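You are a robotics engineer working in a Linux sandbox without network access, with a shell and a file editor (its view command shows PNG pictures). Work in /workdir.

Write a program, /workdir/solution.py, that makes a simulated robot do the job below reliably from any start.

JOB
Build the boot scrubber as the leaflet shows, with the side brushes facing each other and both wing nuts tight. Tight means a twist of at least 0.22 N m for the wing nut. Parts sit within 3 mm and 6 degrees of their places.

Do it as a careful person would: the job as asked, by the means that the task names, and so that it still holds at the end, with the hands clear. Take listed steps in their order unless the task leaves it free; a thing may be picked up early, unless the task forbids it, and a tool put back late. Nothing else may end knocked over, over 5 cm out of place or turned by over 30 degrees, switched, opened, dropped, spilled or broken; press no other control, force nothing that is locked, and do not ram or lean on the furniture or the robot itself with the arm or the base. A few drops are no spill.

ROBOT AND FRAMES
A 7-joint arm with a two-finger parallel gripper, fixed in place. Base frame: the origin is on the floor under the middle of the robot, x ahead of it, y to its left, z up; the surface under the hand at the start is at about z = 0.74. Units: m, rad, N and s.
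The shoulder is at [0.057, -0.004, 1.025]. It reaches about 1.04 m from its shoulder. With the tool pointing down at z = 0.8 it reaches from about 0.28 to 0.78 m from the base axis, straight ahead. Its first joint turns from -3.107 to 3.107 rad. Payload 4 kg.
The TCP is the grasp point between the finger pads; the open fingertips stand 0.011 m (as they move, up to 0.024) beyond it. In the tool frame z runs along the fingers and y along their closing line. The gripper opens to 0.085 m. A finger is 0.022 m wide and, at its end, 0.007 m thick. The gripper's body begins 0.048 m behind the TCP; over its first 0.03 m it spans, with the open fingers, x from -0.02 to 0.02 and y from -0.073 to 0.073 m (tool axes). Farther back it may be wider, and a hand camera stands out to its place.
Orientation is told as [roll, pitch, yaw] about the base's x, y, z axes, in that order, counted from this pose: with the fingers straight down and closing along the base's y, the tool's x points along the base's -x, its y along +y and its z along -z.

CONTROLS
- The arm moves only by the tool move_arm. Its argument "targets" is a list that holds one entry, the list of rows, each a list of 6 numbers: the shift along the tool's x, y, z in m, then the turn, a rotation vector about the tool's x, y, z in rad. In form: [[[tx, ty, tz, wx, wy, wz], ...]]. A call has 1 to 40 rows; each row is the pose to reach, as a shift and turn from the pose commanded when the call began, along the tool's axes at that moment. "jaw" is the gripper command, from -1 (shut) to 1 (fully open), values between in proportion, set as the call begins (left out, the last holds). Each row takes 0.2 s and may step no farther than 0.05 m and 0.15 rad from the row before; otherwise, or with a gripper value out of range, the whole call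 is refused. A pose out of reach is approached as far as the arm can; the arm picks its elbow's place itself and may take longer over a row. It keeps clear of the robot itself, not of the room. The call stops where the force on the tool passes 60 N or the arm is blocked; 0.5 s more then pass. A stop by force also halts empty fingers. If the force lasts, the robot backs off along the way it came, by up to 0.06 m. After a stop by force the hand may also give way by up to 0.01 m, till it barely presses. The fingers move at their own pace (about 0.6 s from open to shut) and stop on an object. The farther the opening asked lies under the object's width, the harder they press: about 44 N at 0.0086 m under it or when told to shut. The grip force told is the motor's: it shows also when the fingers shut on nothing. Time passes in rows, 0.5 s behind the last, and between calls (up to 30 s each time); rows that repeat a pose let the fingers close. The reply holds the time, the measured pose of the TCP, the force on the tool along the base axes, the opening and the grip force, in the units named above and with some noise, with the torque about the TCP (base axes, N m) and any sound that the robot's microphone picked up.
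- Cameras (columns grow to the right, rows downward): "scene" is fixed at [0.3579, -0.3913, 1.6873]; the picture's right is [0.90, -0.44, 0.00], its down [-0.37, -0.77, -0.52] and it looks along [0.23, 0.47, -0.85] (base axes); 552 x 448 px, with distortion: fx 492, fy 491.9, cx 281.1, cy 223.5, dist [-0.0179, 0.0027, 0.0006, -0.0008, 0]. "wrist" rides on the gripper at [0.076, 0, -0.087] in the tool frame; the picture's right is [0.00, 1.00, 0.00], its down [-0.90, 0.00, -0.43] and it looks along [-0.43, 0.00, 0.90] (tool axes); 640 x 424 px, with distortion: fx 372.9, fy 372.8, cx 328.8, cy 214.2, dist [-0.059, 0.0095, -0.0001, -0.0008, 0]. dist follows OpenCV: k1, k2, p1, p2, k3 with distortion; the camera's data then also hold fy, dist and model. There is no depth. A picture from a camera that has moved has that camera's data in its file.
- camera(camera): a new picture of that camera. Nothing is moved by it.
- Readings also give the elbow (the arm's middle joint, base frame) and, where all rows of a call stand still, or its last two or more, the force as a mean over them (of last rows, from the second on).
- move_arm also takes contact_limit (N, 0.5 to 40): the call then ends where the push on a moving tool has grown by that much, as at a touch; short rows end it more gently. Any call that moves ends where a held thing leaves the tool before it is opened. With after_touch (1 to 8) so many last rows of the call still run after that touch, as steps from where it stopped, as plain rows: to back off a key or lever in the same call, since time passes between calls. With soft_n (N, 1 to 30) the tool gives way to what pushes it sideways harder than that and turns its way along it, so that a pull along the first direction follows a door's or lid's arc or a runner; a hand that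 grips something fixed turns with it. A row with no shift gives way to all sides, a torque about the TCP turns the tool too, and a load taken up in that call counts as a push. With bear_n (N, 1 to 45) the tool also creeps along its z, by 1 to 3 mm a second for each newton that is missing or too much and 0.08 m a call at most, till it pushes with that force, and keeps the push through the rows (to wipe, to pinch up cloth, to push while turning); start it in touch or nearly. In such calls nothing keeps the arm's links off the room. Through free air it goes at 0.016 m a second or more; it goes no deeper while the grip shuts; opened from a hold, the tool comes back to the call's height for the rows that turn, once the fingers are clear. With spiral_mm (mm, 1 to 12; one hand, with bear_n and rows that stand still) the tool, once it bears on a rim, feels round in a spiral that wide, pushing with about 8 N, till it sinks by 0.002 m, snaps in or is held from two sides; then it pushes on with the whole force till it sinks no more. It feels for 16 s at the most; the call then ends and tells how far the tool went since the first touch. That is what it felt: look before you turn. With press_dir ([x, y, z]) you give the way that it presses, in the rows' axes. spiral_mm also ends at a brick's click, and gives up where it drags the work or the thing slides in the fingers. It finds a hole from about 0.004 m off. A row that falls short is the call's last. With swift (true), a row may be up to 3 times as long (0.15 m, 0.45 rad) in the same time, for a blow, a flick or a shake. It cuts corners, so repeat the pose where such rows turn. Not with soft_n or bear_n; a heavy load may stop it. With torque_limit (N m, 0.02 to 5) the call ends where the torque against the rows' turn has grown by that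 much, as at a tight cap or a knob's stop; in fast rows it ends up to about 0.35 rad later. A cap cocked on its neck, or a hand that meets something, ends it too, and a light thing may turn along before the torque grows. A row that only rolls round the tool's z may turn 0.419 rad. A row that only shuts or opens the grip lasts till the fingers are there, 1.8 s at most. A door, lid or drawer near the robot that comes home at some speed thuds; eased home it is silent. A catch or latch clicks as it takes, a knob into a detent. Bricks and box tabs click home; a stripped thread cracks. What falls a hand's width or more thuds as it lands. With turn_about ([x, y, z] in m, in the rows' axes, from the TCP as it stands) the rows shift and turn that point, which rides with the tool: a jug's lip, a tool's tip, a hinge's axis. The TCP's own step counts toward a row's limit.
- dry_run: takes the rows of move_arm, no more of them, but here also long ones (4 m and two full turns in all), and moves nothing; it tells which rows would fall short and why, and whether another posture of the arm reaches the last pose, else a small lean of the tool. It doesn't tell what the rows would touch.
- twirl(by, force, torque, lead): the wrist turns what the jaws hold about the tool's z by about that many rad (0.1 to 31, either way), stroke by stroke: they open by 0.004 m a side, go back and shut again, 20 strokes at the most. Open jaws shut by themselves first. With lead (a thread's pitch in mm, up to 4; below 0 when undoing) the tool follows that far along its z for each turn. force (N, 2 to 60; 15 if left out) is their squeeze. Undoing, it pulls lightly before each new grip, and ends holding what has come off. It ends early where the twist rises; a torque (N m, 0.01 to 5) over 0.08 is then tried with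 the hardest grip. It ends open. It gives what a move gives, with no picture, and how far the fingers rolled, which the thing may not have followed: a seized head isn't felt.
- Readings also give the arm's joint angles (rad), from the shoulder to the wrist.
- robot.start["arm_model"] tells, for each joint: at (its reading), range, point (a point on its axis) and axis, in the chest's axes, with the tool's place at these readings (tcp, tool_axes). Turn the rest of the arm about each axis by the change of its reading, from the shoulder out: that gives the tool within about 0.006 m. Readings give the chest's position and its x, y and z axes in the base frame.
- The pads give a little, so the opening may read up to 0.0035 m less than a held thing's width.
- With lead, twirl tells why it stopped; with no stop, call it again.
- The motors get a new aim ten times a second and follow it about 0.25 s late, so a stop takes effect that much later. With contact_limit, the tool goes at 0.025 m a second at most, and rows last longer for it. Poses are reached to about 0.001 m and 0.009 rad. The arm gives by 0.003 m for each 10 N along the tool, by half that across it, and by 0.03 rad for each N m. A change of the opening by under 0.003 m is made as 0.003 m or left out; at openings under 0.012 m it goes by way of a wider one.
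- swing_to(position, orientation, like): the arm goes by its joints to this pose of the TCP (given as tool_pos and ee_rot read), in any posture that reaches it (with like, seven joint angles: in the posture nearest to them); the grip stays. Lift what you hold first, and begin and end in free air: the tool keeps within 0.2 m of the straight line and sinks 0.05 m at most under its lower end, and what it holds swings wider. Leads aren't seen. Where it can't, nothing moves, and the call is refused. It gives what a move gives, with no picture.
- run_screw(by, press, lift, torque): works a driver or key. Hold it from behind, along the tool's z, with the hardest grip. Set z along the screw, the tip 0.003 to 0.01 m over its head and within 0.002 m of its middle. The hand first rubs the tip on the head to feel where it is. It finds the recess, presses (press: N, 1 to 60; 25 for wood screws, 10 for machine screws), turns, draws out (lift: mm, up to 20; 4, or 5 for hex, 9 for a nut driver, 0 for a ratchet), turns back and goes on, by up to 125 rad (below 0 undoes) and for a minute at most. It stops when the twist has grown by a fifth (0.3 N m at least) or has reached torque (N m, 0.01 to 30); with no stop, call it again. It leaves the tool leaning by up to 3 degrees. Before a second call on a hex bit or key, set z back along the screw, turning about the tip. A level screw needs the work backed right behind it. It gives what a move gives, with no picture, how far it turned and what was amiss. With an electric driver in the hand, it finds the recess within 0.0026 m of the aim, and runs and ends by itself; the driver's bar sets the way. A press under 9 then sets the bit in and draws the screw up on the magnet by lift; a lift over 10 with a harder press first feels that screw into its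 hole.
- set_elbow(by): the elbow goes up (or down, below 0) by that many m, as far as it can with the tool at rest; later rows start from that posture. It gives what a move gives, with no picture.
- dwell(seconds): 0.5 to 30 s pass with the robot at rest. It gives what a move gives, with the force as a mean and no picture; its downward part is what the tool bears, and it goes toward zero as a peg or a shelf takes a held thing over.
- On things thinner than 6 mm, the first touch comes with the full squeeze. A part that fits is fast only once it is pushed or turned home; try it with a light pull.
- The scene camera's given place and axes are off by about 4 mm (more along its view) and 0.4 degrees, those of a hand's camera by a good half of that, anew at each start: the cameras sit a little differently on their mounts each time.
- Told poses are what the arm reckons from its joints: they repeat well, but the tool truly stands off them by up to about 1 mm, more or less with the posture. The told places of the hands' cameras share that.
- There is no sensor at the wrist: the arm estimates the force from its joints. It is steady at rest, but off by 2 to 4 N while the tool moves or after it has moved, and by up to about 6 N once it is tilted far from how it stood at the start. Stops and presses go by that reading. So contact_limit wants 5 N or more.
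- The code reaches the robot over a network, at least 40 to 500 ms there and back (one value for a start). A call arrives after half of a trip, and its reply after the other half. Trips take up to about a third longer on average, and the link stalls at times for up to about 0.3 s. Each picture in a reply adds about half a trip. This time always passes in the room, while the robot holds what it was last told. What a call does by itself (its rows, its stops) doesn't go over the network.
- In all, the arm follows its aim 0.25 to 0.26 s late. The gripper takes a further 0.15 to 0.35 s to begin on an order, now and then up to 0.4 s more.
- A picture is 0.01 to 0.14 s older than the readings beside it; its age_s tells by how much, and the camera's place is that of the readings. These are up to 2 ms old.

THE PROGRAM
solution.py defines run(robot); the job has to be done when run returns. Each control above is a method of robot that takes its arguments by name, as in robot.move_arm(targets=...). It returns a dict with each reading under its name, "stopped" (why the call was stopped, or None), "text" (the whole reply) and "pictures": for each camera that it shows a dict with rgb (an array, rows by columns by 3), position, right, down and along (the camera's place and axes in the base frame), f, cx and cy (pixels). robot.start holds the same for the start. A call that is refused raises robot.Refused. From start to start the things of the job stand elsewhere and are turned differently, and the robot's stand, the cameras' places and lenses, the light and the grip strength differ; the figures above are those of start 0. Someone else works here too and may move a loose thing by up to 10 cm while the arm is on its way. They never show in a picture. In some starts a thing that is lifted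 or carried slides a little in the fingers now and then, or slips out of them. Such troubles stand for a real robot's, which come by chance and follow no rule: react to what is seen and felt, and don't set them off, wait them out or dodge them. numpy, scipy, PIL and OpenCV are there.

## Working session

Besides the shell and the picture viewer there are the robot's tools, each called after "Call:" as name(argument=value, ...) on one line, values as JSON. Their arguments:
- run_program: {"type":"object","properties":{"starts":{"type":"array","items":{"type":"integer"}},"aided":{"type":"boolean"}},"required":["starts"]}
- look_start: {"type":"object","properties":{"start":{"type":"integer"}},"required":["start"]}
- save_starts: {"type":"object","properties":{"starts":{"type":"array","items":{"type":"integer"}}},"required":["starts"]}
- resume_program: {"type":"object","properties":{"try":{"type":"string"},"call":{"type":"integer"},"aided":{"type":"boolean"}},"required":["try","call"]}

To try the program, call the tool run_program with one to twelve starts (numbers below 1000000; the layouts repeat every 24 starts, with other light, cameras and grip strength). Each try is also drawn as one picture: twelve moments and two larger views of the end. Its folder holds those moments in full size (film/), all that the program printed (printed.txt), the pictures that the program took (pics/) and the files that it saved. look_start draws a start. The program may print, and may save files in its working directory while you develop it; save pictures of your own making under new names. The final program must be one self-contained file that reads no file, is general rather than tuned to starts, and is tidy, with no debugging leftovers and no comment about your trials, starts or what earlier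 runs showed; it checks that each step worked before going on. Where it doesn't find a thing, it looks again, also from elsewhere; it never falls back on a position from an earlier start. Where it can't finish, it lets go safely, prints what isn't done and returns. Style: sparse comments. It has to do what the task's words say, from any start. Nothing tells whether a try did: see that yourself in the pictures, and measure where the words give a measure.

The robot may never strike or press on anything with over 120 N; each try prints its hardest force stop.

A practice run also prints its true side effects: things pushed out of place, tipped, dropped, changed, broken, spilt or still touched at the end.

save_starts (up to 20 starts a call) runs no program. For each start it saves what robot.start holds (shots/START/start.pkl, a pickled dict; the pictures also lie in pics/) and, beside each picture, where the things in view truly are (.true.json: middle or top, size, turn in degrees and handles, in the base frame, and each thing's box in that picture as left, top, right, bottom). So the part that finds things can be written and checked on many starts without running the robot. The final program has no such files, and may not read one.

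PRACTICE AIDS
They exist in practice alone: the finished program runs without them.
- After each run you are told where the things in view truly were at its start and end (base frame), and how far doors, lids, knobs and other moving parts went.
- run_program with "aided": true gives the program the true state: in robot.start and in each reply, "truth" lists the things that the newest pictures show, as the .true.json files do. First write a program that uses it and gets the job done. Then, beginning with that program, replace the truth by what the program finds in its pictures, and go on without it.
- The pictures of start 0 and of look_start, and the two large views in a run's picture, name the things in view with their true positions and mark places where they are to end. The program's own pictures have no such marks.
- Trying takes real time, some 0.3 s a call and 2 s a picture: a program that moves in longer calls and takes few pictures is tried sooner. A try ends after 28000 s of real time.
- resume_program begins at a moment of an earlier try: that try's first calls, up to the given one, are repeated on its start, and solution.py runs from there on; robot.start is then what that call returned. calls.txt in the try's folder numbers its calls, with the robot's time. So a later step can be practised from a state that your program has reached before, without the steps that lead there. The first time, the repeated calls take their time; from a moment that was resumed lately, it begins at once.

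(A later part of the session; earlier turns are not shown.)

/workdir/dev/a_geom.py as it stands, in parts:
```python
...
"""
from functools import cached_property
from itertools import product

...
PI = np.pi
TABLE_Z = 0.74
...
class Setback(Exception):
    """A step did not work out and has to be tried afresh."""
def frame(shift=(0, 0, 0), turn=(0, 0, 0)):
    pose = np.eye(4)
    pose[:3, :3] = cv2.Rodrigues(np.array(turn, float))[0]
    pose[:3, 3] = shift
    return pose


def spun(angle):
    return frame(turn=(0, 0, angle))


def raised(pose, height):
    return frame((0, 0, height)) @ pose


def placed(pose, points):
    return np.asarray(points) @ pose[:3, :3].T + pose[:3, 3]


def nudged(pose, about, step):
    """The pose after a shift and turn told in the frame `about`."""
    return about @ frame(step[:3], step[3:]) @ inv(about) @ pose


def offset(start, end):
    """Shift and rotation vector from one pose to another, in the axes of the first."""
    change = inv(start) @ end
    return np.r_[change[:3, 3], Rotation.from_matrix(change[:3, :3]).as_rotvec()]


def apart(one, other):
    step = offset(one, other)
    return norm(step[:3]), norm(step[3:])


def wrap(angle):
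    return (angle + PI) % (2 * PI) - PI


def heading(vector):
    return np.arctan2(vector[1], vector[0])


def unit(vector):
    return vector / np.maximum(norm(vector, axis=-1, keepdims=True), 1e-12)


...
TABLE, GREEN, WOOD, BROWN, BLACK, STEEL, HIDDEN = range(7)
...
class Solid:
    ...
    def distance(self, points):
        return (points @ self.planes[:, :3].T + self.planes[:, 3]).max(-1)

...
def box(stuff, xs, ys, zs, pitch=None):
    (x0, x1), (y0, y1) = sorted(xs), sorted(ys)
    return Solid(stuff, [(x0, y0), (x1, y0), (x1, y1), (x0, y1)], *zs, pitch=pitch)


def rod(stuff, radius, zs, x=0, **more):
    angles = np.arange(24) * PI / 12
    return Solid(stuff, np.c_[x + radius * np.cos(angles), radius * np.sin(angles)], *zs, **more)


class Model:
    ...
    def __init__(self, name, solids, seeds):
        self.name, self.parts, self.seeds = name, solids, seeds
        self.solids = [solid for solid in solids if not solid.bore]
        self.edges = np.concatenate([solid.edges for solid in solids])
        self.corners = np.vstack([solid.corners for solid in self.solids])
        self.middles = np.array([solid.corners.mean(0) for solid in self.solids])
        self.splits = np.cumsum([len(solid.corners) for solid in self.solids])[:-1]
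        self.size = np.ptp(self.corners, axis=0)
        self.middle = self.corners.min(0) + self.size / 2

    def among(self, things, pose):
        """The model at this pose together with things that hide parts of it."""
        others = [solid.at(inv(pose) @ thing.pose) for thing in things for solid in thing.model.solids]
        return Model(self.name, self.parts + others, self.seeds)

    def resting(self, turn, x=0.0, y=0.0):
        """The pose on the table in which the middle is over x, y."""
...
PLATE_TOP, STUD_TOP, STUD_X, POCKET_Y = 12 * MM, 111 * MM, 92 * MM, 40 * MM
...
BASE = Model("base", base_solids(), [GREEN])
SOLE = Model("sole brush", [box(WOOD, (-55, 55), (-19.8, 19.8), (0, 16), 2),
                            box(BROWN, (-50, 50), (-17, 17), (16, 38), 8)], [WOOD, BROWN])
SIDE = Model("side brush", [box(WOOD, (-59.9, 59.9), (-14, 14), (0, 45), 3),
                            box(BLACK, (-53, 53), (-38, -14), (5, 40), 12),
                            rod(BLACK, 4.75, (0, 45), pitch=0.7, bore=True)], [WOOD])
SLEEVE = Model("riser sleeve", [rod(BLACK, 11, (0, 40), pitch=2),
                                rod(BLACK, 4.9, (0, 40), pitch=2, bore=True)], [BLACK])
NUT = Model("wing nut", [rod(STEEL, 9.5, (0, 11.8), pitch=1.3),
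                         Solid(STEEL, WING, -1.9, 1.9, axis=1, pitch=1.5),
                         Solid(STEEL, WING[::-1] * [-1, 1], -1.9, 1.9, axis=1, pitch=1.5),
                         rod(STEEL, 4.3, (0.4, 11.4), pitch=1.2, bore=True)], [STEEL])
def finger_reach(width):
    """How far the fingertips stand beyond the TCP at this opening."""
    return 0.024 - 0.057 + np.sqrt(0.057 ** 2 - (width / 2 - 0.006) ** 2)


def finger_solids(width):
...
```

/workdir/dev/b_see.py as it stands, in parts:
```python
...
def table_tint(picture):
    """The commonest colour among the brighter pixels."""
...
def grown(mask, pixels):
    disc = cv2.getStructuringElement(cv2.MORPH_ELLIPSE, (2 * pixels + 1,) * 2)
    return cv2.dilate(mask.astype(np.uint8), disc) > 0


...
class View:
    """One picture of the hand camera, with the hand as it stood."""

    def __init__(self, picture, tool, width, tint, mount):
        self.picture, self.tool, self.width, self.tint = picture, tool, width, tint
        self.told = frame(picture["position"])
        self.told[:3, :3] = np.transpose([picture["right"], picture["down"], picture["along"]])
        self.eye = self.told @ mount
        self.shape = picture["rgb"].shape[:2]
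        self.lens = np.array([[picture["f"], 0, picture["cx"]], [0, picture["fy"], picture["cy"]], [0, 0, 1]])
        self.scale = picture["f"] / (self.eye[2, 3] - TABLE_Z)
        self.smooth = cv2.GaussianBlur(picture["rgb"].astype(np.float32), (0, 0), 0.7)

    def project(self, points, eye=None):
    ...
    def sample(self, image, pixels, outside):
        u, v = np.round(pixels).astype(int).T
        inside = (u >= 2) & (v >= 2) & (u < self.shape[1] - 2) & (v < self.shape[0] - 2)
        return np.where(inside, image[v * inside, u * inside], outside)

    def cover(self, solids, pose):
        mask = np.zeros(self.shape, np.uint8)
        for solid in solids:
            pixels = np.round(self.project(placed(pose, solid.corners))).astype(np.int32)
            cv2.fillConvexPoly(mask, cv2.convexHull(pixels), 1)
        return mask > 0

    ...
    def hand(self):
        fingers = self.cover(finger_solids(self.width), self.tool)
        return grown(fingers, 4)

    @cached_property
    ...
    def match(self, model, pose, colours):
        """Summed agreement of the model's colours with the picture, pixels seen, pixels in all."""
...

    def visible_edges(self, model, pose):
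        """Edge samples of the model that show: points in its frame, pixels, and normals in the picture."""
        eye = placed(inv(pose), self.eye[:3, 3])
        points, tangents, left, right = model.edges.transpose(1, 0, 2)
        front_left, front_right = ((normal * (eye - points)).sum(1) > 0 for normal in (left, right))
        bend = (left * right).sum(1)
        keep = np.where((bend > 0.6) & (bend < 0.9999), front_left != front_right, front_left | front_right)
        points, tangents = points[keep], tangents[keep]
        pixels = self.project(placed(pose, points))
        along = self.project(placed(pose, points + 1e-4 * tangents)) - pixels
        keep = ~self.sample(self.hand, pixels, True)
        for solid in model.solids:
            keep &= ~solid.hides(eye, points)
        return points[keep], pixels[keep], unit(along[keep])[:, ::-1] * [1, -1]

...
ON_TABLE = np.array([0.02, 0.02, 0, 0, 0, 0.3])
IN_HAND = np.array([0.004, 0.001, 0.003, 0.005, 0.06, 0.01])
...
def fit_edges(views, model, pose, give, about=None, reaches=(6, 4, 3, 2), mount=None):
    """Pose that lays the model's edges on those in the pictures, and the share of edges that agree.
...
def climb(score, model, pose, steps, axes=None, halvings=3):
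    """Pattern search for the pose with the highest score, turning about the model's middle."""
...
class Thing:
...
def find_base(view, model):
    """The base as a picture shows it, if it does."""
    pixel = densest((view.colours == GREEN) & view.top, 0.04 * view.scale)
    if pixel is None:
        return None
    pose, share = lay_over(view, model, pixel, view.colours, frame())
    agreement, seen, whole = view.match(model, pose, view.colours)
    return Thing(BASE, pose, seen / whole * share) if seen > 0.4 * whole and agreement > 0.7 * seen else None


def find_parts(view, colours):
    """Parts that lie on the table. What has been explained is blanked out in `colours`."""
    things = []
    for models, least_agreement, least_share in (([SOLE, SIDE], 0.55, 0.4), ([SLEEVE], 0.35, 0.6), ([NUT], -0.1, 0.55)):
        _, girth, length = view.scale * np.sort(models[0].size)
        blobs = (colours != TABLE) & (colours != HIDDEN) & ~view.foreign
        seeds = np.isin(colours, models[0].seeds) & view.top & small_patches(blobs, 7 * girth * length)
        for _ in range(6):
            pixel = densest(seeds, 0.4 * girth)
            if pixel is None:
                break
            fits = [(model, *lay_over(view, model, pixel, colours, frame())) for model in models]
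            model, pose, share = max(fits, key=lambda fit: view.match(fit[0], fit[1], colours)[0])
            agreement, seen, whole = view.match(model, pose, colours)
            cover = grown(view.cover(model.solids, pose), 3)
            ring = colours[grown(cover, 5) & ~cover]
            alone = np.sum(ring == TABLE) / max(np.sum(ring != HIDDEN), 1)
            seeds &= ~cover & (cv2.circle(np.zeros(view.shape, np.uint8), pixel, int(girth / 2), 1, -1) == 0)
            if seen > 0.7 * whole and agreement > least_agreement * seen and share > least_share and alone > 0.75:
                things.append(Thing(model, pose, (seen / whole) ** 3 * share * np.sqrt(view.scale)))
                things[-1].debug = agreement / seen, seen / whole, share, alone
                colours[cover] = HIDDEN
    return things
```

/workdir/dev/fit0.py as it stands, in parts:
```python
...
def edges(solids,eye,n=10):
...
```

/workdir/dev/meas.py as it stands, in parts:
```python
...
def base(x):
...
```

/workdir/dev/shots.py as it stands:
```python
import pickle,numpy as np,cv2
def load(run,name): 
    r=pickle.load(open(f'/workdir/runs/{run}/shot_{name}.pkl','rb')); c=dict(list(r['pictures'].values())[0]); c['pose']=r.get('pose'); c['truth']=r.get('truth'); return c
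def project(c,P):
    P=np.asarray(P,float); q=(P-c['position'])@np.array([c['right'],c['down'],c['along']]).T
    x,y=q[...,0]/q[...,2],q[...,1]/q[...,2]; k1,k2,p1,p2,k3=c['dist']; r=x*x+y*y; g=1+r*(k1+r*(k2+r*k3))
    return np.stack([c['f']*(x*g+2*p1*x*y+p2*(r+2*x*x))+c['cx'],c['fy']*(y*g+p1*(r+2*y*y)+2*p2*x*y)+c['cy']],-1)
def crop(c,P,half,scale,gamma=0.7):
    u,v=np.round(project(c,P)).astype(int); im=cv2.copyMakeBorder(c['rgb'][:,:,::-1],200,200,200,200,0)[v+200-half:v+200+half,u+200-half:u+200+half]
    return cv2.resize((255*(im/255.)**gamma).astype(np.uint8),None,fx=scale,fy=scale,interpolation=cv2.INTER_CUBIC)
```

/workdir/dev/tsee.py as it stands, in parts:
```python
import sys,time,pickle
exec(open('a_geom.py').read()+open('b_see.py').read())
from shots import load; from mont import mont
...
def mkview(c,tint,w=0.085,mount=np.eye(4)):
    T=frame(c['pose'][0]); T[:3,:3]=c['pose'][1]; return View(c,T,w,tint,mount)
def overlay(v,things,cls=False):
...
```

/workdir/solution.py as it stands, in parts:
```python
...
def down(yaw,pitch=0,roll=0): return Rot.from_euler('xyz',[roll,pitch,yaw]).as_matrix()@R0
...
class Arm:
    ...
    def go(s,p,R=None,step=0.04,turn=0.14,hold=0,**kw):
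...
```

```bash
cd /workdir/dev; sed -i 's/alone > 0.75/alone > 0.65/' b_see.py
python3 - <<'E'
s=open('b_see.py').read()
s=s.replace('''    """One picture of the hand camera, with the hand as it stood."""

    def __init__(self, picture, tool, width, tint, mount):
        self.picture, self.tool, self.width, self.tint = picture, tool, width, tint
''','''    """One picture of the hand camera. `screens` are the solids that ride with the tool and hide things."""

    def __init__(self, picture, tool, screens, tint, mount):
        self.picture, self.tool, self.screens, self.tint = picture, tool, screens, tint
''')
s=s.replace('''        fingers = self.cover(finger_solids(self.width), self.tool)
        return grown(fingers, 4)
''','''        return grown(self.cover(self.screens, self.tool), 4)
''')
s=s.replace('''    def visible_edges(''','''    def agreement(self, model, pose):
        """Mean agreement of the model's colours with the picture, and the share of it that is in sight."""
        agreement, seen, whole = self.match(model, pose, self.colours)
        return agreement / max(seen, 1), seen / whole

    def visible_edges(''')
s=s.replace('''    agreement, seen, whole = view.match(model, pose, view.colours)
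    return Thing(BASE, pose, seen / whole * share) if seen > 0.4 * whole and agreement > 0.7 * seen else None
''','''    agreement, sight = view.agreement(model, pose)
    return Thing(BASE, pose, sight * share) if sight > 0.4 and agreement > 0.6 else None
''')
open('b_see.py','w').write(s)
s=open('tsee.py').read().replace("View(c,T,w,tint,mount)","View(c,T,finger_solids(w),tint,mount)"); open('tsee.py','w').write(s)
s=open('a_geom.py').read()
s=s.replace("from functools import cached_property\n","from collections import namedtuple\nfrom functools import cached_property, lru_cache\n")
s=s.replace('''def placed(pose''','''def backed(tool, distance):
    return tool @ frame((0, 0, -distance))


def placed(pose''')
s=s.replace('''        self.size = np.ptp''','''        self.cloud = np.vstack([self.corners, self.edges[::2, 0]])
        self.size = np.ptp''')
s+='''

@lru_cache(maxsize=None)
def hand_cloud(width):
    """Points on the skin of fingers, gripper, camera and wrist, in the tool frame."""
    solids = finger_solids(width) + [box(HIDDEN, (-38, 38), (-45, 45), (-150, -78)),
                                     box(HIDDEN, (-20, 20), (-25, 25), (-78, -48)),
                                     box(HIDDEN, (38, 100), (-30, 30), (-125, -76)),
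                                     rod(HIDDEN, 48, (-330, -150))]
    points = []
    for solid in solids:
        ends = solid.corners.reshape(2, -1, 3)
        pitch = 0.005 if solid.corners[:, 2].max() > -0.02 else 0.01
        for i in range(ends.shape[1]):
            across = np.linspace(ends[:, i - 1], ends[:, i], int(norm(ends[0, i] - ends[0, i - 1]) / pitch) + 2)
            points.append(np.linspace(across[:, 0], across[:, 1], int(norm(ends[1, i] - ends[0, i]) / pitch) + 2))
    return np.vstack([sheet.reshape(-1, 3) for sheet in points])


'''
open('a_geom.py','w').write(s)
E
cat > c_arm.py <<'E'
# ---------------------------------------------------------------- the arm

SHOULDER = np.array([0.06, 0.0, 1.025])
UPPER_ARM, FOREARM, HAND = 0.421, 0.314, 0.309
REACH = 0.722
ROLL_RANGE = 2.8
CAMERA = np.array([0.076, 0.0, -0.087])
OPEN = 0.085
TRAVEL_Z, TRAVEL_RADIUS = 0.95, 0.66
DOWN = np.diag([1.0, -1.0, -1.0, 1.0])


def from_polar(radius, bearing, height, lean_x=0.0, lean_y=0.0, roll=0.0):
    """A tool pose told about the shoulder. Without lean and roll it points down, the camera outermost."""
    leaning = frame((radius, 0, height), (lean_x, lean_y, 0))
    return frame((*SHOULDER[:2], 0), (0, 0, bearing)) @ leaning @ spun(roll) @ DOWN


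def to_polar(tool):
    out = tool[:3, 3] - SHOULDER
    axes = (spun(-heading(out)) @ tool)[:3, :3]
    lean = unit(np.cross([0, 0, -1], axes[:, 2])) * np.arccos(np.clip(-axes[2, 2], -1, 1))
    roll = heading(frame(turn=-lean)[:3, :3] @ axes[:, 0])
    return np.array([norm(out[:2]), heading(out), tool[2, 3], *lean[:2], roll])


def radius_of(pose):
    return norm(pose[:2, 3] - SHOULDER[:2])


def wrist_of(tool):
    return tool[:3, 3] - HAND * tool[:3, 2] - SHOULDER


def within_reach(tool):
    """The pose, drawn toward the shoulder as far as need be."""
    wrist = wrist_of(tool)
    excess = max(norm(wrist[:2]) - np.sqrt(REACH ** 2 - wrist[2] ** 2), 0)
    return frame((*(-excess * unit(wrist[:2])), 0)) @ tool


def reachable(tool):
    wrist = wrist_of(tool)
    span = norm(wrist)
    if not 0.255 < span <= REACH or abs(to_polar(tool)[5]) > ROLL_RANGE:
        return False
    slope = np.arcsin(wrist[2] / span) - np.arccos((span ** 2 + FOREARM ** 2 - UPPER_ARM ** 2) / (2 * span * FOREARM))
    forearm = np.r_[np.cos(slope) * unit(wrist[:2]), np.sin(slope)]
    return forearm @ tool[:3, 2] > np.cos(1.95)


class Arm:
    """Moves the tool and keeps track of the pose last commanded, from which the rows are counted."""

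    def __init__(self, robot):
        self.robot = robot
        self.held = None
        self.read(robot.start)

    def read(self, reply, aim=None):
        self.tool = frame(reply["tool_pos"])
        self.tool[:3, :3] = Rotation.from_euler("xyz", reply["ee_rot"]).as_matrix() @ np.diag([-1, 1, -1])
        self.width, self.moment = reply["grip_width"], np.array(reply["moment"])
        self.last_joint = reply["joint angles"][6]
        self.aim = self.tool
        if aim is not None and apart(aim, self.tool)[0] < 0.0015 and apart(aim, self.tool)[1] < 0.015:
            self.aim = nudged(aim, aim, 0.4 * offset(aim, self.tool))

    @property
    def roll(self):
        return self.last_joint + wrap(to_polar(self.tool)[5] - self.last_joint)

    def follow(self, poses, opening=None, **options):
        """Runs through the poses and tells whether it got to the last."""
        if opening is not None:
            options["jaw"] = float(np.clip(2 * opening / OPEN - 1, -1, 1))
        first = self.aim
        while poses:
            count = 1 + next((i for i, pose in enumerate(poses[:39]) if apart(first, pose)[1] > 2.6), 39)
            part, poses = poses[:count], poses[count:]
            reply = self.robot.move_arm(targets=[[offset(first, pose).tolist() for pose in part]], **options)
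            short = bool(reply["stopped"]) or "out of reach" in reply["text"]
            self.read(reply, None if short else part[-1])
            if self.held and self.width < self.held.model.size.min() - 0.012:
                name, self.held = self.held.model.name, None
                raise Setback(f"the {name} slipped out of the fingers")
            if short:
                return False
            first = part[-1]
        return True

    def line(self, goal, step=0.02, **options):
        way = offset(self.aim, goal)
        count = int(max(norm(way[:3]) / step, norm(way[3:]) / 0.12)) + 1
        return self.follow([nudged(self.aim, self.aim, way * k / count) for k in range(1, count + 1)], **options)

    def settle(self, goal):
        for _ in range(3):
            if not self.line(goal):
                raise Setback("the arm was stopped on its way")
            shift, turn = apart(self.tool, goal)
            if shift < 0.0004 and turn < 0.005:
                break

    def grip(self, opening):
        self.follow([self.aim], opening)

    def travel(self, goal, opening=None):
        """Up, in, round the shoulder, out and down, never rolling through the last joint's stop."""
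        start, end = to_polar(self.aim), to_polar(goal)
        start[5] = self.roll
        corners = [start, end]
        shift, turn = apart(self.aim, goal)
        if shift > 0.02 or turn > 0.3 or abs(start[5] - end[5]) > 1:
            high = [np.r_[ends[:2], max(ends[2], TRAVEL_Z), ends[3:]] for ends in corners]
            drawn_in = [np.r_[min(ends[0], TRAVEL_RADIUS), ends[1:]] for ends in high]
            corners = [start, high[0], *drawn_in, high[1], end]
        poses = [self.aim]
        for here, there in zip(corners, corners[1:]):
            fine = [within_reach(from_polar(*polar)) for polar in np.linspace(here, there, 120)]
            pace = 0.04 if min(here[2], there[2]) >= TRAVEL_Z else 0.025
            for pose, after in zip(fine, fine[1:] + [None]):
                if after is None or np.any(np.array(apart(poses[-1], after)) > (pace, 0.14)):
                    poses += [pose] if max(apart(poses[-1], pose)) > 1e-4 else []
        if not self.follow(poses[1:] + poses[-1:], opening):
            raise Setback("the arm was stopped on its way")
        if abs(self.roll - to_polar(self.tool)[5]) < 1 and abs(self.roll - self.last_joint) > 0.25 and not self.held:
            self.straighten()

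    def straighten(self):
        self.read(self.robot.set_elbow(by=0.2))

    def twist(self):
        """The steady torque about the vertical."""
        self.read(self.robot.dwell(seconds=0.5), self.aim)
        return self.moment[2]

    def picture(self):
        return self.robot.camera(camera="wrist")["pictures"]["wrist"]


E
cat > d_bench.py <<'E'
# ---------------------------------------------------------------- what is known of the table

# Camera places over the table: radius and bearing from the shoulder, outward lean.
SURVEY = [(0.46, -0.26, 0.0), (0.70, -0.42, 0.12), (0.70, 0.21, 0.12), (0.70, 0.84, 0.12), (0.46, 0.61, 0.0)]
SECOND_SURVEY = [(0.40, 1.2, 0.0), (0.66, 1.2, 0.2), (0.72, 0.52, 0.3), (0.72, -0.1, 0.3), (0.66, -0.8, 0.2),
                 (0.40, -0.8, 0.0), (0.36, 0.2, 0.0), (0.56, 0.2, 0.0)]
CELL, MAP_CORNER, MAP_SHAPE = 0.005, np.array([-0.2, -0.9]), (320, 400)
BASE_GIVE = np.array([0.004, 0.004, 0.001, 0.002, 0.002, 0.03])


def lookout(radius, bearing, lean):
    tool = from_polar(radius, bearing, 1.22, lean_y=-0.44 - lean)
    return tool @ frame(-CAMERA)


class Bench:
    def __init__(self, arm):
        self.arm = arm
        self.tint, self.mount = None, np.eye(4)
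        self.base, self.fitted, self.loose = None, [], []
        self.cells = np.c_[np.indices(MAP_SHAPE).reshape(2, -1).T * CELL + MAP_CORNER, np.full(np.prod(MAP_SHAPE), TABLE_Z)]
        self.bare = np.zeros(MAP_SHAPE, bool)
        self.skyline = np.zeros(MAP_SHAPE)

    @property
    def assembly(self):
        return BASE.among(self.fitted, np.eye(4))

    def look(self):
        picture, held = self.arm.picture(), self.arm.held
        self.tint = table_tint(picture) if self.tint is None else self.tint
        screens = finger_solids(self.arm.width) + (held.solids if held else [])
        return View(picture, self.arm.tool, screens, self.tint, self.mount)

    def again(self, view, screens=None):
        return View(view.picture, view.tool, screens or view.screens, self.tint, self.mount)

    def look_from(self, tool):
        self.arm.travel(within_reach(tool), None if self.arm.held else OPEN)
        return self.look()

    def over_base(self, height, roll):
        return from_polar(*to_polar(self.base)[:2], height, roll=roll)

    def first_survey(self):
        places = SURVEY if self.arm.tool[1, 3] < 0 else SURVEY[::-1]
        views = [self.look_from(lookout(*place)) for place in places]
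        self.locate_base(views)
        self.calibrate()
        for view in views:
            self.note(self.again(view))

    def locate_base(self, views=()):
        found = [base for base in (find_base(view, self.assembly) for view in views) if base]
        places = [] if self.base is None else [self.over_base(1.1, 0.0)]
        for tool in places + [lookout(*place) for place in SURVEY + SECOND_SURVEY]:
            if not found:
                found = list(filter(None, [find_base(self.look_from(tool), self.assembly)]))
        if not found:
            raise Setback("the base is nowhere to be seen")
        pose = max(found, key=lambda base: base.merit).pose
        flipped = self.base is not None and pose[:3, 0] @ self.base[:3, 0] < 0
        self.base = pose @ spun(PI * flipped)

    def calibrate(self):
        """Finds how the camera sits on the hand, from pictures of the base taken all round."""
        for _ in range(3):
            views = [self.look_from(self.over_base(height, roll))
                     for height, roll in ((0.95, -2.1), (1.02, -0.7), (0.92, 0.8), (0.97, 2.2))]
            self.base, self.mount = fit_edges(views, BASE, self.base, ON_TABLE, reaches=(12, 8, 5, 3, 2, 2),
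                                              mount=np.eye(4))
            if all(fit_edges([self.again(view)], BASE, self.base, BASE_GIVE / 100, reaches=(2,))[1] > 0.35
                   for view in views):
                return
            self.mount = np.eye(4)
            self.locate_base(views[-1:])
        raise Setback("the pictures of the base do not agree")

    def refit_base(self, view):
        """Brings the base's pose up to date from a close picture; tells whether it showed well enough."""
        assembly = self.assembly
        _, rough = climb(lambda pose: view.match(assembly, pose, view.colours)[0], BASE, self.base,
                         (0.016, 0.016, 0, 0, 0, 0.12), halvings=4)
        fits = [fit_edges([view], assembly, pose, BASE_GIVE, reaches=(7, 4, 3, 2)) for pose in (self.base, rough)]
        pose, share = fits[1] if fits[1][1] > fits[0][1] + 0.05 else fits[0]
        good = share > 0.35 and view.agreement(assembly, pose)[0] > 0.6
        if good:
            self.base = frame(pose[:3, 3], (0, 0, heading(pose[:3, 0])))
        return good

    def note(self, view):
        """Updates the loose parts and the map of bare table from a picture."""
        assembly = self.assembly
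        agreement, sight = view.agreement(assembly, self.base)
        if sight > 0.15 and agreement < 0.4:
            self.locate_base([view])
        colours = view.colours.copy()
        colours[grown(view.cover(assembly.solids, self.base), 4)] = HIDDEN
        known = []
        for thing in self.loose:
            agreement, seen, whole = view.match(thing.model, thing.pose, colours)
            if seen < 0.5 * whole or agreement > (-0.1 if thing.model is NUT else 0.2) * seen:
                known.append(Thing(thing.model, thing.pose, 0.9 * thing.merit))
        self.loose = []
        for thing in sorted(known + find_parts(view, colours), key=lambda thing: -thing.merit):
            if all(norm(thing.middle - other.middle) > (thing.model.size.min() + other.model.size.min()) / 2.4
                   for other in self.loose):
                self.loose.append(thing)
        self.map_table(view)

    def map_table(self, view):
        """What has never shown as bare table is taken to rise steeply from its outline."""
        self.bare |= view.sample((view.colours == TABLE) & view.top, view.project(self.cells), False).reshape(MAP_SHAPE)
        covered = self.bare.astype(np.uint8)
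        for thing in self.things:
            outline = np.round((placed(thing.pose, thing.model.corners)[:, :2] - MAP_CORNER) / CELL).astype(np.int32)
            cv2.fillConvexPoly(covered, cv2.convexHull(outline[:, ::-1].copy()), 1)
        unknown = cv2.morphologyEx(1 - covered, cv2.MORPH_OPEN, np.ones((9, 9), np.uint8))
        self.bare |= unknown == 0
        self.skyline = np.minimum(3 * CELL * cv2.distanceTransform(unknown, cv2.DIST_L2, 5), 0.3)

    @property
    def things(self):
        return [Thing(self.assembly, self.base)] + self.loose

    def search(self, model):
        """Looks round, first where the hand is, until such a part shows."""
        here = to_polar(self.arm.tool)
        for place in [(np.clip(here[0], 0.36, 0.72), here[1], 0.0)] + SURVEY + SECOND_SURVEY:
            self.note(self.look_from(lookout(*place)))
            if any(thing.model is model for thing in self.loose):
                return
        raise Setback(f"no {model.name} is to be seen")

    def clearance(self, points, things):
        """The least gap between the points and the table, what rises from it, and these things."""
        i, j = np.clip(np.round((points[:, :2] - MAP_CORNER) / CELL).astype(int), 0, np.array(MAP_SHAPE) - 1).T
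        gap = (points[:, 2] - TABLE_Z - self.skyline[i, j]).min() + 0.004
        points = points[points[:, 2] < TABLE_Z + 0.15]
        for thing in things:
            local = placed(inv(thing.pose), points)
            local = local[np.all(np.abs(local - thing.model.middle) < thing.model.size / 2 + 0.03, axis=1)]
            if len(local):
                gap = min(gap, *(solid.distance(local).min() for solid in thing.model.solids))
        return gap


E
cat > e_plan.py <<'E'
# ---------------------------------------------------------------- planning

STANDOFF = 0.11

# Heights of the fingertips over a part's underside when fitting and when fetching, and the opening to let go.
Hold = namedtuple("Hold", "fit fetch release")
HOLDS = {SOLE: Hold(0.009, 0.004, 0.052), SLEEVE: Hold(0.025, 0.012, 0.036),
         SIDE: Hold(0.020, 0.010, 0.070), NUT: Hold(0.003, 0.003, 0.056)}

# In the order of the leaflet; each seat has a twin, half a turn round the base.
SEATS = {SOLE: frame((0, POCKET_Y, PLATE_TOP)), SLEEVE: frame((STUD_X, 0, PLATE_TOP)),
         SIDE: frame((STUD_X, 0, 0.052), (0, 0, -PI / 2)), NUT: frame((STUD_X, 0, 0.097))}

# The part is held at `held` in the tool frame. It goes to a seat on the base, or else to a spot on the table.
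Plan = namedtuple("Plan", "thing tool held opening seat spot")


def grasp(footing, width, tips, tilt=0.0, along=0.0):
    """Tool pose that closes along the footing's y, with the fingertips this high over it."""
    shift = 0.011 * np.sin(tilt)
    return backed(footing @ frame((along + shift, 0, tips + abs(shift)), (0, -tilt, 0)) @ DOWN, finger_reach(width))


def footings(thing):
    """Frames under the thing's middle, with y along a way in which the fingers can close on it."""
    x, y, _ = thing.middle
    if thing.model is SLEEVE:
        headings = heading(thing.middle - SHOULDER) + np.arange(16) * PI / 8
    else:
        headings = heading(thing.pose[:3, 0]) + np.array([0, PI])
    return [frame((x, y, TABLE_Z), (0, 0, angle)) for angle in headings]


def seated_tool(model, seat, held):
    """The tool pose that sets a held part on a seat (in the base frame), turned as suits the arm."""
    upright = frame(seat[:3, 3])
    if model is NUT:
        tool = seat @ inv(held)
        return nudged(tool, upright, [0, 0, 0, 0, 0, 1.4 - to_polar(tool)[5]])
    turns = {SOLE: [0, PI], SIDE: [0], SLEEVE: []}[model]
    tools = [seat @ spun(turn) @ inv(held) for turn in turns]
    if model is SLEEVE:
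        turn = -heading(inv(held)[:3, 0])
        tools = [seat @ spun(turn + flip) @ inv(held) for flip in (PI, 0)]
        return tools[0] if abs(to_polar(tools[0])[5]) < 2.5 else tools[1]
    return min(tools, key=lambda tool: abs(to_polar(tool)[5]))


class Planner:
    def __init__(self, bench):
        self.bench = bench

    def opening_for(self, tool, width, thing, things, least=0.0):
        """An opening with which the hand gets to this grasp and closes without touching anything, if any."""
        others = [other for other in things if other is not thing]
        if self.bench.clearance(placed(tool, hand_cloud(round(width, 3))), others) < 0.003:
            return None
        for spare, margin in ((0.026, 0.005), (0.018, 0.003), (0.011, 0.002)):
            opening = round(min(max(width + spare, least), OPEN), 3)
            if all(self.bench.clearance(placed(backed(tool, back), hand_cloud(opening)), things) > margin
                   for back in (0, 0.02, 0.045, 0.075, STANDOFF)):
                return opening
        return None

    def effort(self, tool):
        """Prefers a wrist near its middle, and the grasp that the hand is already lined up for."""
        shift, turn = apart(self.bench.arm.tool, backed(tool, STANDOFF))
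        return 0.1 * abs(to_polar(tool)[5]) - 0.3 * (shift < 0.02 and turn < 0.19)

    def direct(self, thing, seats, things):
        """A straight grasp from which the part goes right onto one of the seats."""
        model = thing.model
        tools = [grasp(footing, model.size[1], HOLDS[model].fit) for footing in footings(thing)]
        for tool in sorted(filter(reachable, tools), key=self.effort):
            held = inv(tool) @ thing.pose
            goals = [(seated_tool(model, self.bench.base @ seat, held), seat) for seat in seats]
            goals = [(abs(to_polar(goal)[5]), seat) for goal, seat in goals if reachable(goal)]
            opening = goals and self.opening_for(tool, model.size[1], thing, things)
            if opening:
                return Plan(thing, tool, held, opening, min(goals, key=lambda goal: goal[0])[1], None)
        return None

    def fetch(self, thing, suits):
        """Any grasp, however slanted, that brings the part to a free spot where it suits."""
        model, things = thing.model, self.bench.things
        others = [other for other in things if other is not thing]
        width = model.size[1]
        alongs = (0, -0.02, -0.04, 0.02, 0.04) if model.size[0] > 0.1 else (0,)
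        skews = (0,) if model is SLEEVE else (0, 0.2, -0.2, 0.35, -0.35, 0.5, -0.5, 0.62, -0.62)
        options = []
        for footing, along, skew, tilt in product(footings(thing), alongs, skews, (0, 0.25, 0.5, 0.7, 0.9, 1.05)):
            pinch = footing @ frame((along, 0, 0))
            tool = grasp(pinch @ spun(skew), width, HOLDS[model].fetch, tilt)
            if reachable(tool) and reachable(backed(raised(tool, 0.03), 0.03)):
                lined_up = nudged(thing.pose, pinch, [0, 0, 0, 0, 0, skew])
                options.append((tilt + 2.5 * abs(skew) + 8 * abs(along) + self.effort(tool), tool, lined_up, skew))
        for _, tool, lined_up, skew in sorted(options, key=lambda option: option[0])[:120]:
            if skew and self.bench.clearance(placed(lined_up, model.cloud), others) < 0.002:
                continue
            opening = self.opening_for(tool, width, thing, things, OPEN if skew else 0)
            held = inv(tool) @ lined_up
            spot = self.free_spot(model, tool, held, others, suits) if opening else None
            if spot is not None:
                return Plan(thing, tool, held, opening, None, spot)
        return None

    def free_spot(self, model, tool, held, others, suits):
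        """A pose on bare table, well clear of everything, in which the held part can be set down."""
        pose = tool @ held
        middle = placed(pose, model.middle)
        rest = spun(-heading(tool[:3, 0])) @ pose
        places = [SHOULDER[:2] + radius * np.array([np.cos(bearing), np.sin(bearing)])
                  for radius in (0.60, 0.54, 0.48, 0.42, 0.36) for bearing in np.arange(-0.7, 1.2, 0.09)]
        places.sort(key=lambda place: norm(place - middle[:2]) + 0.5 * abs(norm(place - SHOULDER[:2]) - 0.54))
        for room, place, roll in product((0.028, 0.015), places, (0, 0.7, -0.7, 1.4, -1.4)):
            spot = model.resting(spun(heading(place - SHOULDER[:2]) + roll) @ rest, *place)
            goal = spot @ inv(held)
            if not (reachable(goal) and reachable(raised(goal, TRAVEL_Z - goal[2, 3]))):
                continue
            outline = placed(spot, model.middle + 1.2 * (model.cloud - model.middle)) + [0, 0, 0.03]
            if self.bench.clearance(outline, []) < 0.025:
                continue
            if min(self.bench.clearance(points + [0, 0, 0.026], others) for points in (placed(spot, model.cloud),)) < room:
                continue
            thing = Thing(model, spot)
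            if self.opening_for(goal, model.size[1], thing, others + [thing]) and suits(thing, others + [thing]):
                return spot
        return None

    def next_move(self, model, seats):
        things = self.bench.things
        parts = sorted((thing for thing in things if thing.model is model),
                       key=lambda thing: norm(thing.middle - self.bench.arm.tool[:3, 3]))
        for thing in parts:
            plan = self.direct(thing, seats, things)
            if plan:
                return plan
        for thing in parts:
            plan = self.fetch(thing, lambda moved, things: self.direct(moved, seats, things))
            if plan:
                return plan
        raise Setback(f"no {model.name} can be grasped")


E
cat > f_job.py <<'E'
# ---------------------------------------------------------------- the job

TIGHT = 0.4


class Job:
    def __init__(self, robot):
        self.arm = Arm(robot)
        self.bench = Bench(self.arm)
        self.planner = Planner(self.bench)

    def open_seats(self, model):
        taken = [thing.pose[:3, 3] for thing in self.bench.fitted if thing.model is model]
        seats = [spun(turn) @ SEATS[model] for turn in (0, PI)]
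        return [seat for seat in seats if all(norm(seat[:3, 3] - place) > 0.03 for place in taken)]

    def step(self, model):
        bench = self.bench
        if not any(thing.model is model for thing in bench.loose):
            bench.search(model)
        plan = self.take(lambda: self.planner.next_move(model, self.open_seats(model)))
        if plan.seat is None:
            self.set_down(plan.spot)
        else:
            self.fit(plan.seat)

    def take(self, planning):
        """Looks at the part from close by until the plan stands, then grasps it."""
        arm, bench = self.arm, self.bench
        plan = planning()
        for _ in range(5):
            bench.note(bench.look_from(backed(plan.tool, STANDOFF)))
            before, plan = plan, planning()
            shift, turn = apart(before.tool, plan.tool)
            if shift < 0.015 and turn < 0.25:
                break
        else:
            raise Setback("the part is never where it was expected")
        model = plan.thing.model
        arm.line(backed(plan.tool, STANDOFF - 0.02), opening=plan.opening)
        if not arm.line(plan.tool, contact_limit=12):
            raise Setback(f"the hand met something on its way to the {model.name}")
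        arm.settle(plan.tool)
        held = frame((0, plan.held[1, 3] - (inv(arm.tool) @ plan.tool @ plan.held)[1, 3], 0)) @ inv(arm.tool) @ plan.tool @ plan.held
        arm.grip(0)
        bench.loose.remove(plan.thing)
        if not -0.005 < arm.width - model.size[1] < 0.003:
            raise Setback(f"the fingers did not close properly on the {model.name}")
        arm.held = Thing(model, held)
        return plan

    def check_hold(self, view):
        """Finds how the held part sits in the fingers now."""
        held = self.arm.held
        view = self.bench.again(view, finger_solids(self.arm.width))
        pose = view.tool @ held.pose
        _, rough = climb(lambda pose: view.match(held.model, pose, view.colours)[0], held.model, pose,
                         (0.004, 0, 0.004, 0, 0.1, 0), axes=view.tool[:3, :3])
        fits = [fit_edges([view], held.model, start, IN_HAND, about=view.tool, reaches=(10, 6, 4, 3)) for start in (pose, rough)]
        pose, share = fits[1] if fits[1][1] > fits[0][1] + 0.05 else fits[0]
        held.pose = inv(view.tool) @ pose
        return share

    def let_go(self, opening):
        self.arm.held = None
        self.arm.grip(opening)

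    def set_down(self, spot):
        arm, model = self.arm, self.arm.held.model
        goal = spot @ inv(arm.held.pose)
        self.check_hold(self.bench.look_from(raised(goal, 0.09)))
        goal = spot @ inv(arm.held.pose)
        arm.line(raised(goal, 0.05))
        arm.line(raised(goal, -0.003), contact_limit=7)
        self.let_go(min(model.size[1] + 0.024, OPEN))
        self.bench.loose.append(Thing(model, spot))
        arm.line(backed(arm.aim, 0.06))

    def fit(self, seat):
        arm, bench, model = self.arm, self.bench, self.arm.held.model
        mouth = 0.02 if model is SOLE else STUD_TOP
        depth = {SOLE: -0.002, SLEEVE: 0.008, SIDE: -0.002, NUT: 0.003}[model]
        for attempt in range(4):
            goal = seated_tool(model, bench.base @ seat, arm.held.pose)
            view = bench.look_from(raised(goal, STUD_TOP + 0.02 - seat[2, 3]))
            self.check_hold(view)
            if not bench.refit_base(bench.again(view, finger_solids(arm.width) + arm.held.solids)):
                bench.locate_base()
                continue
            before, goal = goal, seated_tool(model, bench.base @ seat, arm.held.pose)
            if apart(before, goal)[0] > 0.008:
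                continue
            arm.settle(raised(goal, mouth + 0.004 - seat[2, 3]))
            arm.line(raised(goal, depth), contact_limit=7)
            short = arm.tool[2, 3] - goal[2, 3]
            if short < {SOLE: 0.002, SLEEVE: 0.012, SIDE: 0.003, NUT: 0.0105}[model]:
                break
            arm.line(raised(arm.aim, mouth + 0.015 - seat[2, 3] - short))
        else:
            raise Setback(f"the {model.name} does not go onto its seat")
        pose = arm.tool @ arm.held.pose
        if model is NUT:
            self.screw(bench.base @ seat)
        else:
            self.let_go(HOLDS[model].release)
        arm.line(raised(arm.aim, 0.92 - arm.aim[2, 3]))
        bench.fitted.append(Thing(model, seat))
        bench.refit_base(bench.look_from(arm.aim))

    def screw(self, seat):
        """Runs the nut down by half turns until it resists."""
        arm = self.arm
        axis = frame((arm.tool @ arm.held.pose)[:3, 3])
        arm.held = None
        for stroke in range(24):
            start = arm.aim
            angles = np.linspace(0, -1.75 - arm.roll, 2 + int((1.75 + arm.roll) / 0.2))[1:]
            options = {"bear_n": 5} if stroke < 2 else {"torque_limit": 0.5}
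            done = arm.follow([nudged(start, axis, [0, 0, 0, 0, 0, angle]) for angle in angles], **options)
            loaded = arm.twist() if not done else 0
            arm.grip(HOLDS[NUT].release)
            if not done and abs(loaded - arm.twist()) > TIGHT:
                return
            footing = frame((*axis[:2, 3], seat[2, 3]), (0, 0, heading(arm.tool[:3, 0])))
            tool = grasp(footing, NUT.size[1], 0.004)
            if arm.roll < -0.8:
                arm.follow([nudged(raised(arm.aim, (tool[2, 3] - arm.aim[2, 3]) * k / 9), axis, [0, 0, 0, 0, 0, PI * k / 9]) for k in range(1, 10)])
                tool = nudged(tool, axis, [0, 0, 0, 0, 0, PI])
            arm.settle(tool)
            arm.grip(0)
        raise Setback("the wing nut does not get tight")

    def build(self):
        self.bench.first_survey()
        for model in SEATS:
            for _ in range(8):
                if self.open_seats(model):
                    self.step(model)
        self.arm.travel(from_polar(0.45, 0, 1.05))


def run(robot):
    job = Job(robot)
    try:
        job.build()
    except Setback as why:
        print("Not done:", why)
E
cat > z_debug.py <<'E'


# ==== development logging
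import pickle as _pk, time as _time, traceback as _tb
_LOG = open('log.txt', 'w', buffering=1)
_S = {'n': 0, 'truth': None, 'calls': 0}
def _log(*a):
    print(f"[{_S['calls']}]", *a, file=_LOG)
def _f(v, k=1000, d=1):
    return np.round(np.asarray(v) * k, d).tolist()
def _pose(p):
    return f"{_f(p[:3,3])} yaw {np.degrees(heading(p[:3,0])):.1f} tilt {np.degrees(np.arccos(min(1,abs(p[2,2])))):.1f}"
def _near(name, p):
    c = [t for t in (_S['truth'] or []) if name in t['name']]
    if not c: return ''
    t = min(c, key=lambda t: norm(np.array(t['centre']) - p))
    return f"err {_f(p - t['centre'])} tyaw {t['yaw']} ttilt {t['tilt']}"
class _Robot:
    def __init__(s, r): s._r = r; s.start = r.start; s.Refused = r.Refused
    def __getattr__(s, name):
        def call(**kw):
            rep = getattr(s._r, name)(**kw); _S['calls'] += 1
            if name == 'camera':
                _S['truth'] = rep.get('truth'); return rep
            known = ('clock','tool_pos','ee_rot','wrist_force','moment','grip_','joint','elbow','chest','mean force')
            extra = [t[:110] for t in rep['text'].split('\n') if not t.startswith(known)]
            o = {k: (round(v, 2) if k == 'jaw' else v) for k, v in kw.items() if k != 'targets'}
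            _log('   .', name[:4], len(kw['targets'][0]) if 'targets' in kw else '', o or '', 'p', _f(rep['tool_pos']), 'r', rep['ee_rot'], 'F', rep['wrist_force'], 'Mz', rep['moment'][2], 'w', rep['grip_width'], rep['grip_force'], 'q', rep['joint angles'][2], rep['joint angles'][6], *extra)
            if extra: _log('EXTRA', *extra)
            return rep
        return call
def _wrap(cls, name, after):
    inner = getattr(cls, name)
    def outer(self, *a, **k):
        t = _time.process_time(); r = inner(self, *a, **k)
        after(self, r, _time.process_time() - t, *a); return r
    setattr(cls, name, outer)
def _looked(b, v, t):
    _S['n'] += 1; h = b.arm.held
    _pk.dump(dict(picture=v.picture, tool=v.tool, width=b.arm.width, tint=b.tint, mount=b.mount, base=b.base, truth=_S['truth'], held=h and (h.model.name, h.pose.copy()), fitted=[(x.model.name, x.pose) for x in b.fitted], loose=[(x.model.name, x.pose, x.merit) for x in b.loose]), open(f"v{_S['n']}.pkl", 'wb'))
    _log('  look', _S['n'])
_wrap(Bench, 'look', _looked)
_wrap(Bench, 'calibrate', lambda b, r, t: _log('CAL', _f(offset(np.eye(4), b.mount)), _pose(b.base), _near('base', b.base[:3, 3] + [0, 0, .0555])))
_wrap(Bench, 'first_survey', lambda b, r, t: [_log('  loose', x.model.name, _pose(x.pose), round(x.merit), _near(x.model.name, x.middle)) for x in b.loose])
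_wrap(Bench, 'refit_base', lambda b, r, t, v: _log('BASE', r, _pose(b.base), 'share %.2f' % fit_edges([v], b.assembly, b.base, BASE_GIVE, reaches=(2,))[1], _f(v.agreement(b.assembly, b.base), 1, 2)))
_wrap(Bench, 'locate_base', lambda b, r, t, *a: _log('LOCATE', _pose(b.base)))
_wrap(Planner, 'next_move', lambda p, r, t, *a: _log('PLAN', r.thing.model.name, 'seat' if r.seat is not None else 'spot ' + _pose(r.spot), 'at', _pose(r.thing.pose), round(r.thing.merit), _near(r.thing.model.name, r.thing.middle), 'polar', _f(to_polar(r.tool), 1, 2), 'open', r.opening, '%.1fs' % t))
_ch = Job.check_hold
def _check(j, v):
    b = j.arm.held.pose.copy(); r = _ch(j, v); h = j.arm.held
    _log('HOLD', h.model.name, r, 'mid', _f(placed(h.pose, h.model.middle) - placed(b, h.model.middle)), 'turn', _f(Rotation.from_matrix(h.pose[:3, :3] @ b[:3, :3].T).as_rotvec(), 57.3), _near(h.model.name, placed(v.tool @ h.pose, h.model.middle)))
    return r
Job.check_hold = _check
_si = Setback.__init__
def _sinit(s, *a):
    _si(s, *a); _log('SETBACK', *a); print('setback:', *a)
Setback.__init__ = _sinit
_run = run
def run(robot):
    t = _time.time()
    try: _run(_Robot(robot))
    except Exception: _log(_tb.format_exc()); print(_tb.format_exc()[-500:])
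    _log('END', round(_time.time() - t), 's')
E
cat > mk.sh <<'E'
#!/bin/bash
cd /workdir/dev
cat a_geom.py b_see.py c_arm.py d_bench.py e_plan.py f_job.py > clean.py
if [ "$1" = final ]; then cp clean.py ../solution.py; else cat clean.py z_debug.py > ../solution.py; fi
python3 -c "
import ast;ast.parse(open('../solution.py').read())"
E
chmod +x mk.sh; ./mk.sh; python3 -c "
from clean import *
import time
t=time.time(); print(hand_cloud(0.04).shape, time.time()-t)
p=[0.5,0.3,0.9,0.2,-0.5,2.0]; print(to_polar(from_polar(*p)))
print(lookout(.46,0,0).round(3))
"
```

```text
(3658, 3) 0.002218961715698242
[ 0.5  0.3  0.9  0.2 -0.5  2. ]
[[ 0.905  0.     0.426  0.488]
 [ 0.    -1.     0.     0.   ]
 [ 0.426  0.    -0.905  1.109]
 [ 0.     0.     0.     1.   ]]
```

Call:
run_program(starts=[0], aided=true)

```text
start 0: the program ran to its end; ended at 116 s after 64 calls; force stops 0; side effects: none; picture: runs/011_start0/film.png
truly, at the start (base frame, m): scrubber base middle [0.569, 0.192, 0.795], turned 96.0 degrees; sole brush middle [0.642, 0.52, 0.759], turned 89.0 degrees; riser sleeve middle [0.604, 0.379, 0.76], turned 13.0 degrees; side brush middle [0.755, 0.423, 0.762], turned -19.0 degrees; sole brush middle [0.656, -0.026, 0.759], turned 1.0 degrees; riser sleeve middle [0.56, -0.042, 0.76], turned 61.0 degrees; side brush middle [0.684, -0.241, 0.762], turned 66.0 degrees; wing nut middle [0.778, 0.319, 0.751], turned -34.0 degrees; wing nut middle [0.736, 0.054, 0.751], turned -115.0 degrees
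truly, at the end (base frame, m): scrubber base middle [0.569, 0.192, 0.795], turned 96.0 degrees; sole brush middle [0.609, 0.196, 0.771], turned 96.0 degrees; riser sleeve middle [0.604, 0.379, 0.76], turned 13.0 degrees; side brush middle [0.755, 0.423, 0.762], turned -19.0 degrees; sole brush middle [0.529, 0.188, 0.771], turned 96.0 degrees; riser sleeve middle [0.56, -0.042, 0.76], turned 61.0 degrees; side brush middle [0.684, -0.241, 0.762], turned 66.0 degrees; wing nut middle [0.778, 0.319, 0.751], turned -34.0 degrees; wing nut middle [0.736, 0.054, 0.751], turned -115.0 degrees; leaflet middle [0.935, 0.061, 0.873], turned -83.0 degrees
setback: the sole brush slipped out of the fingers
Not done: the sole brush slipped out of the fingers
```

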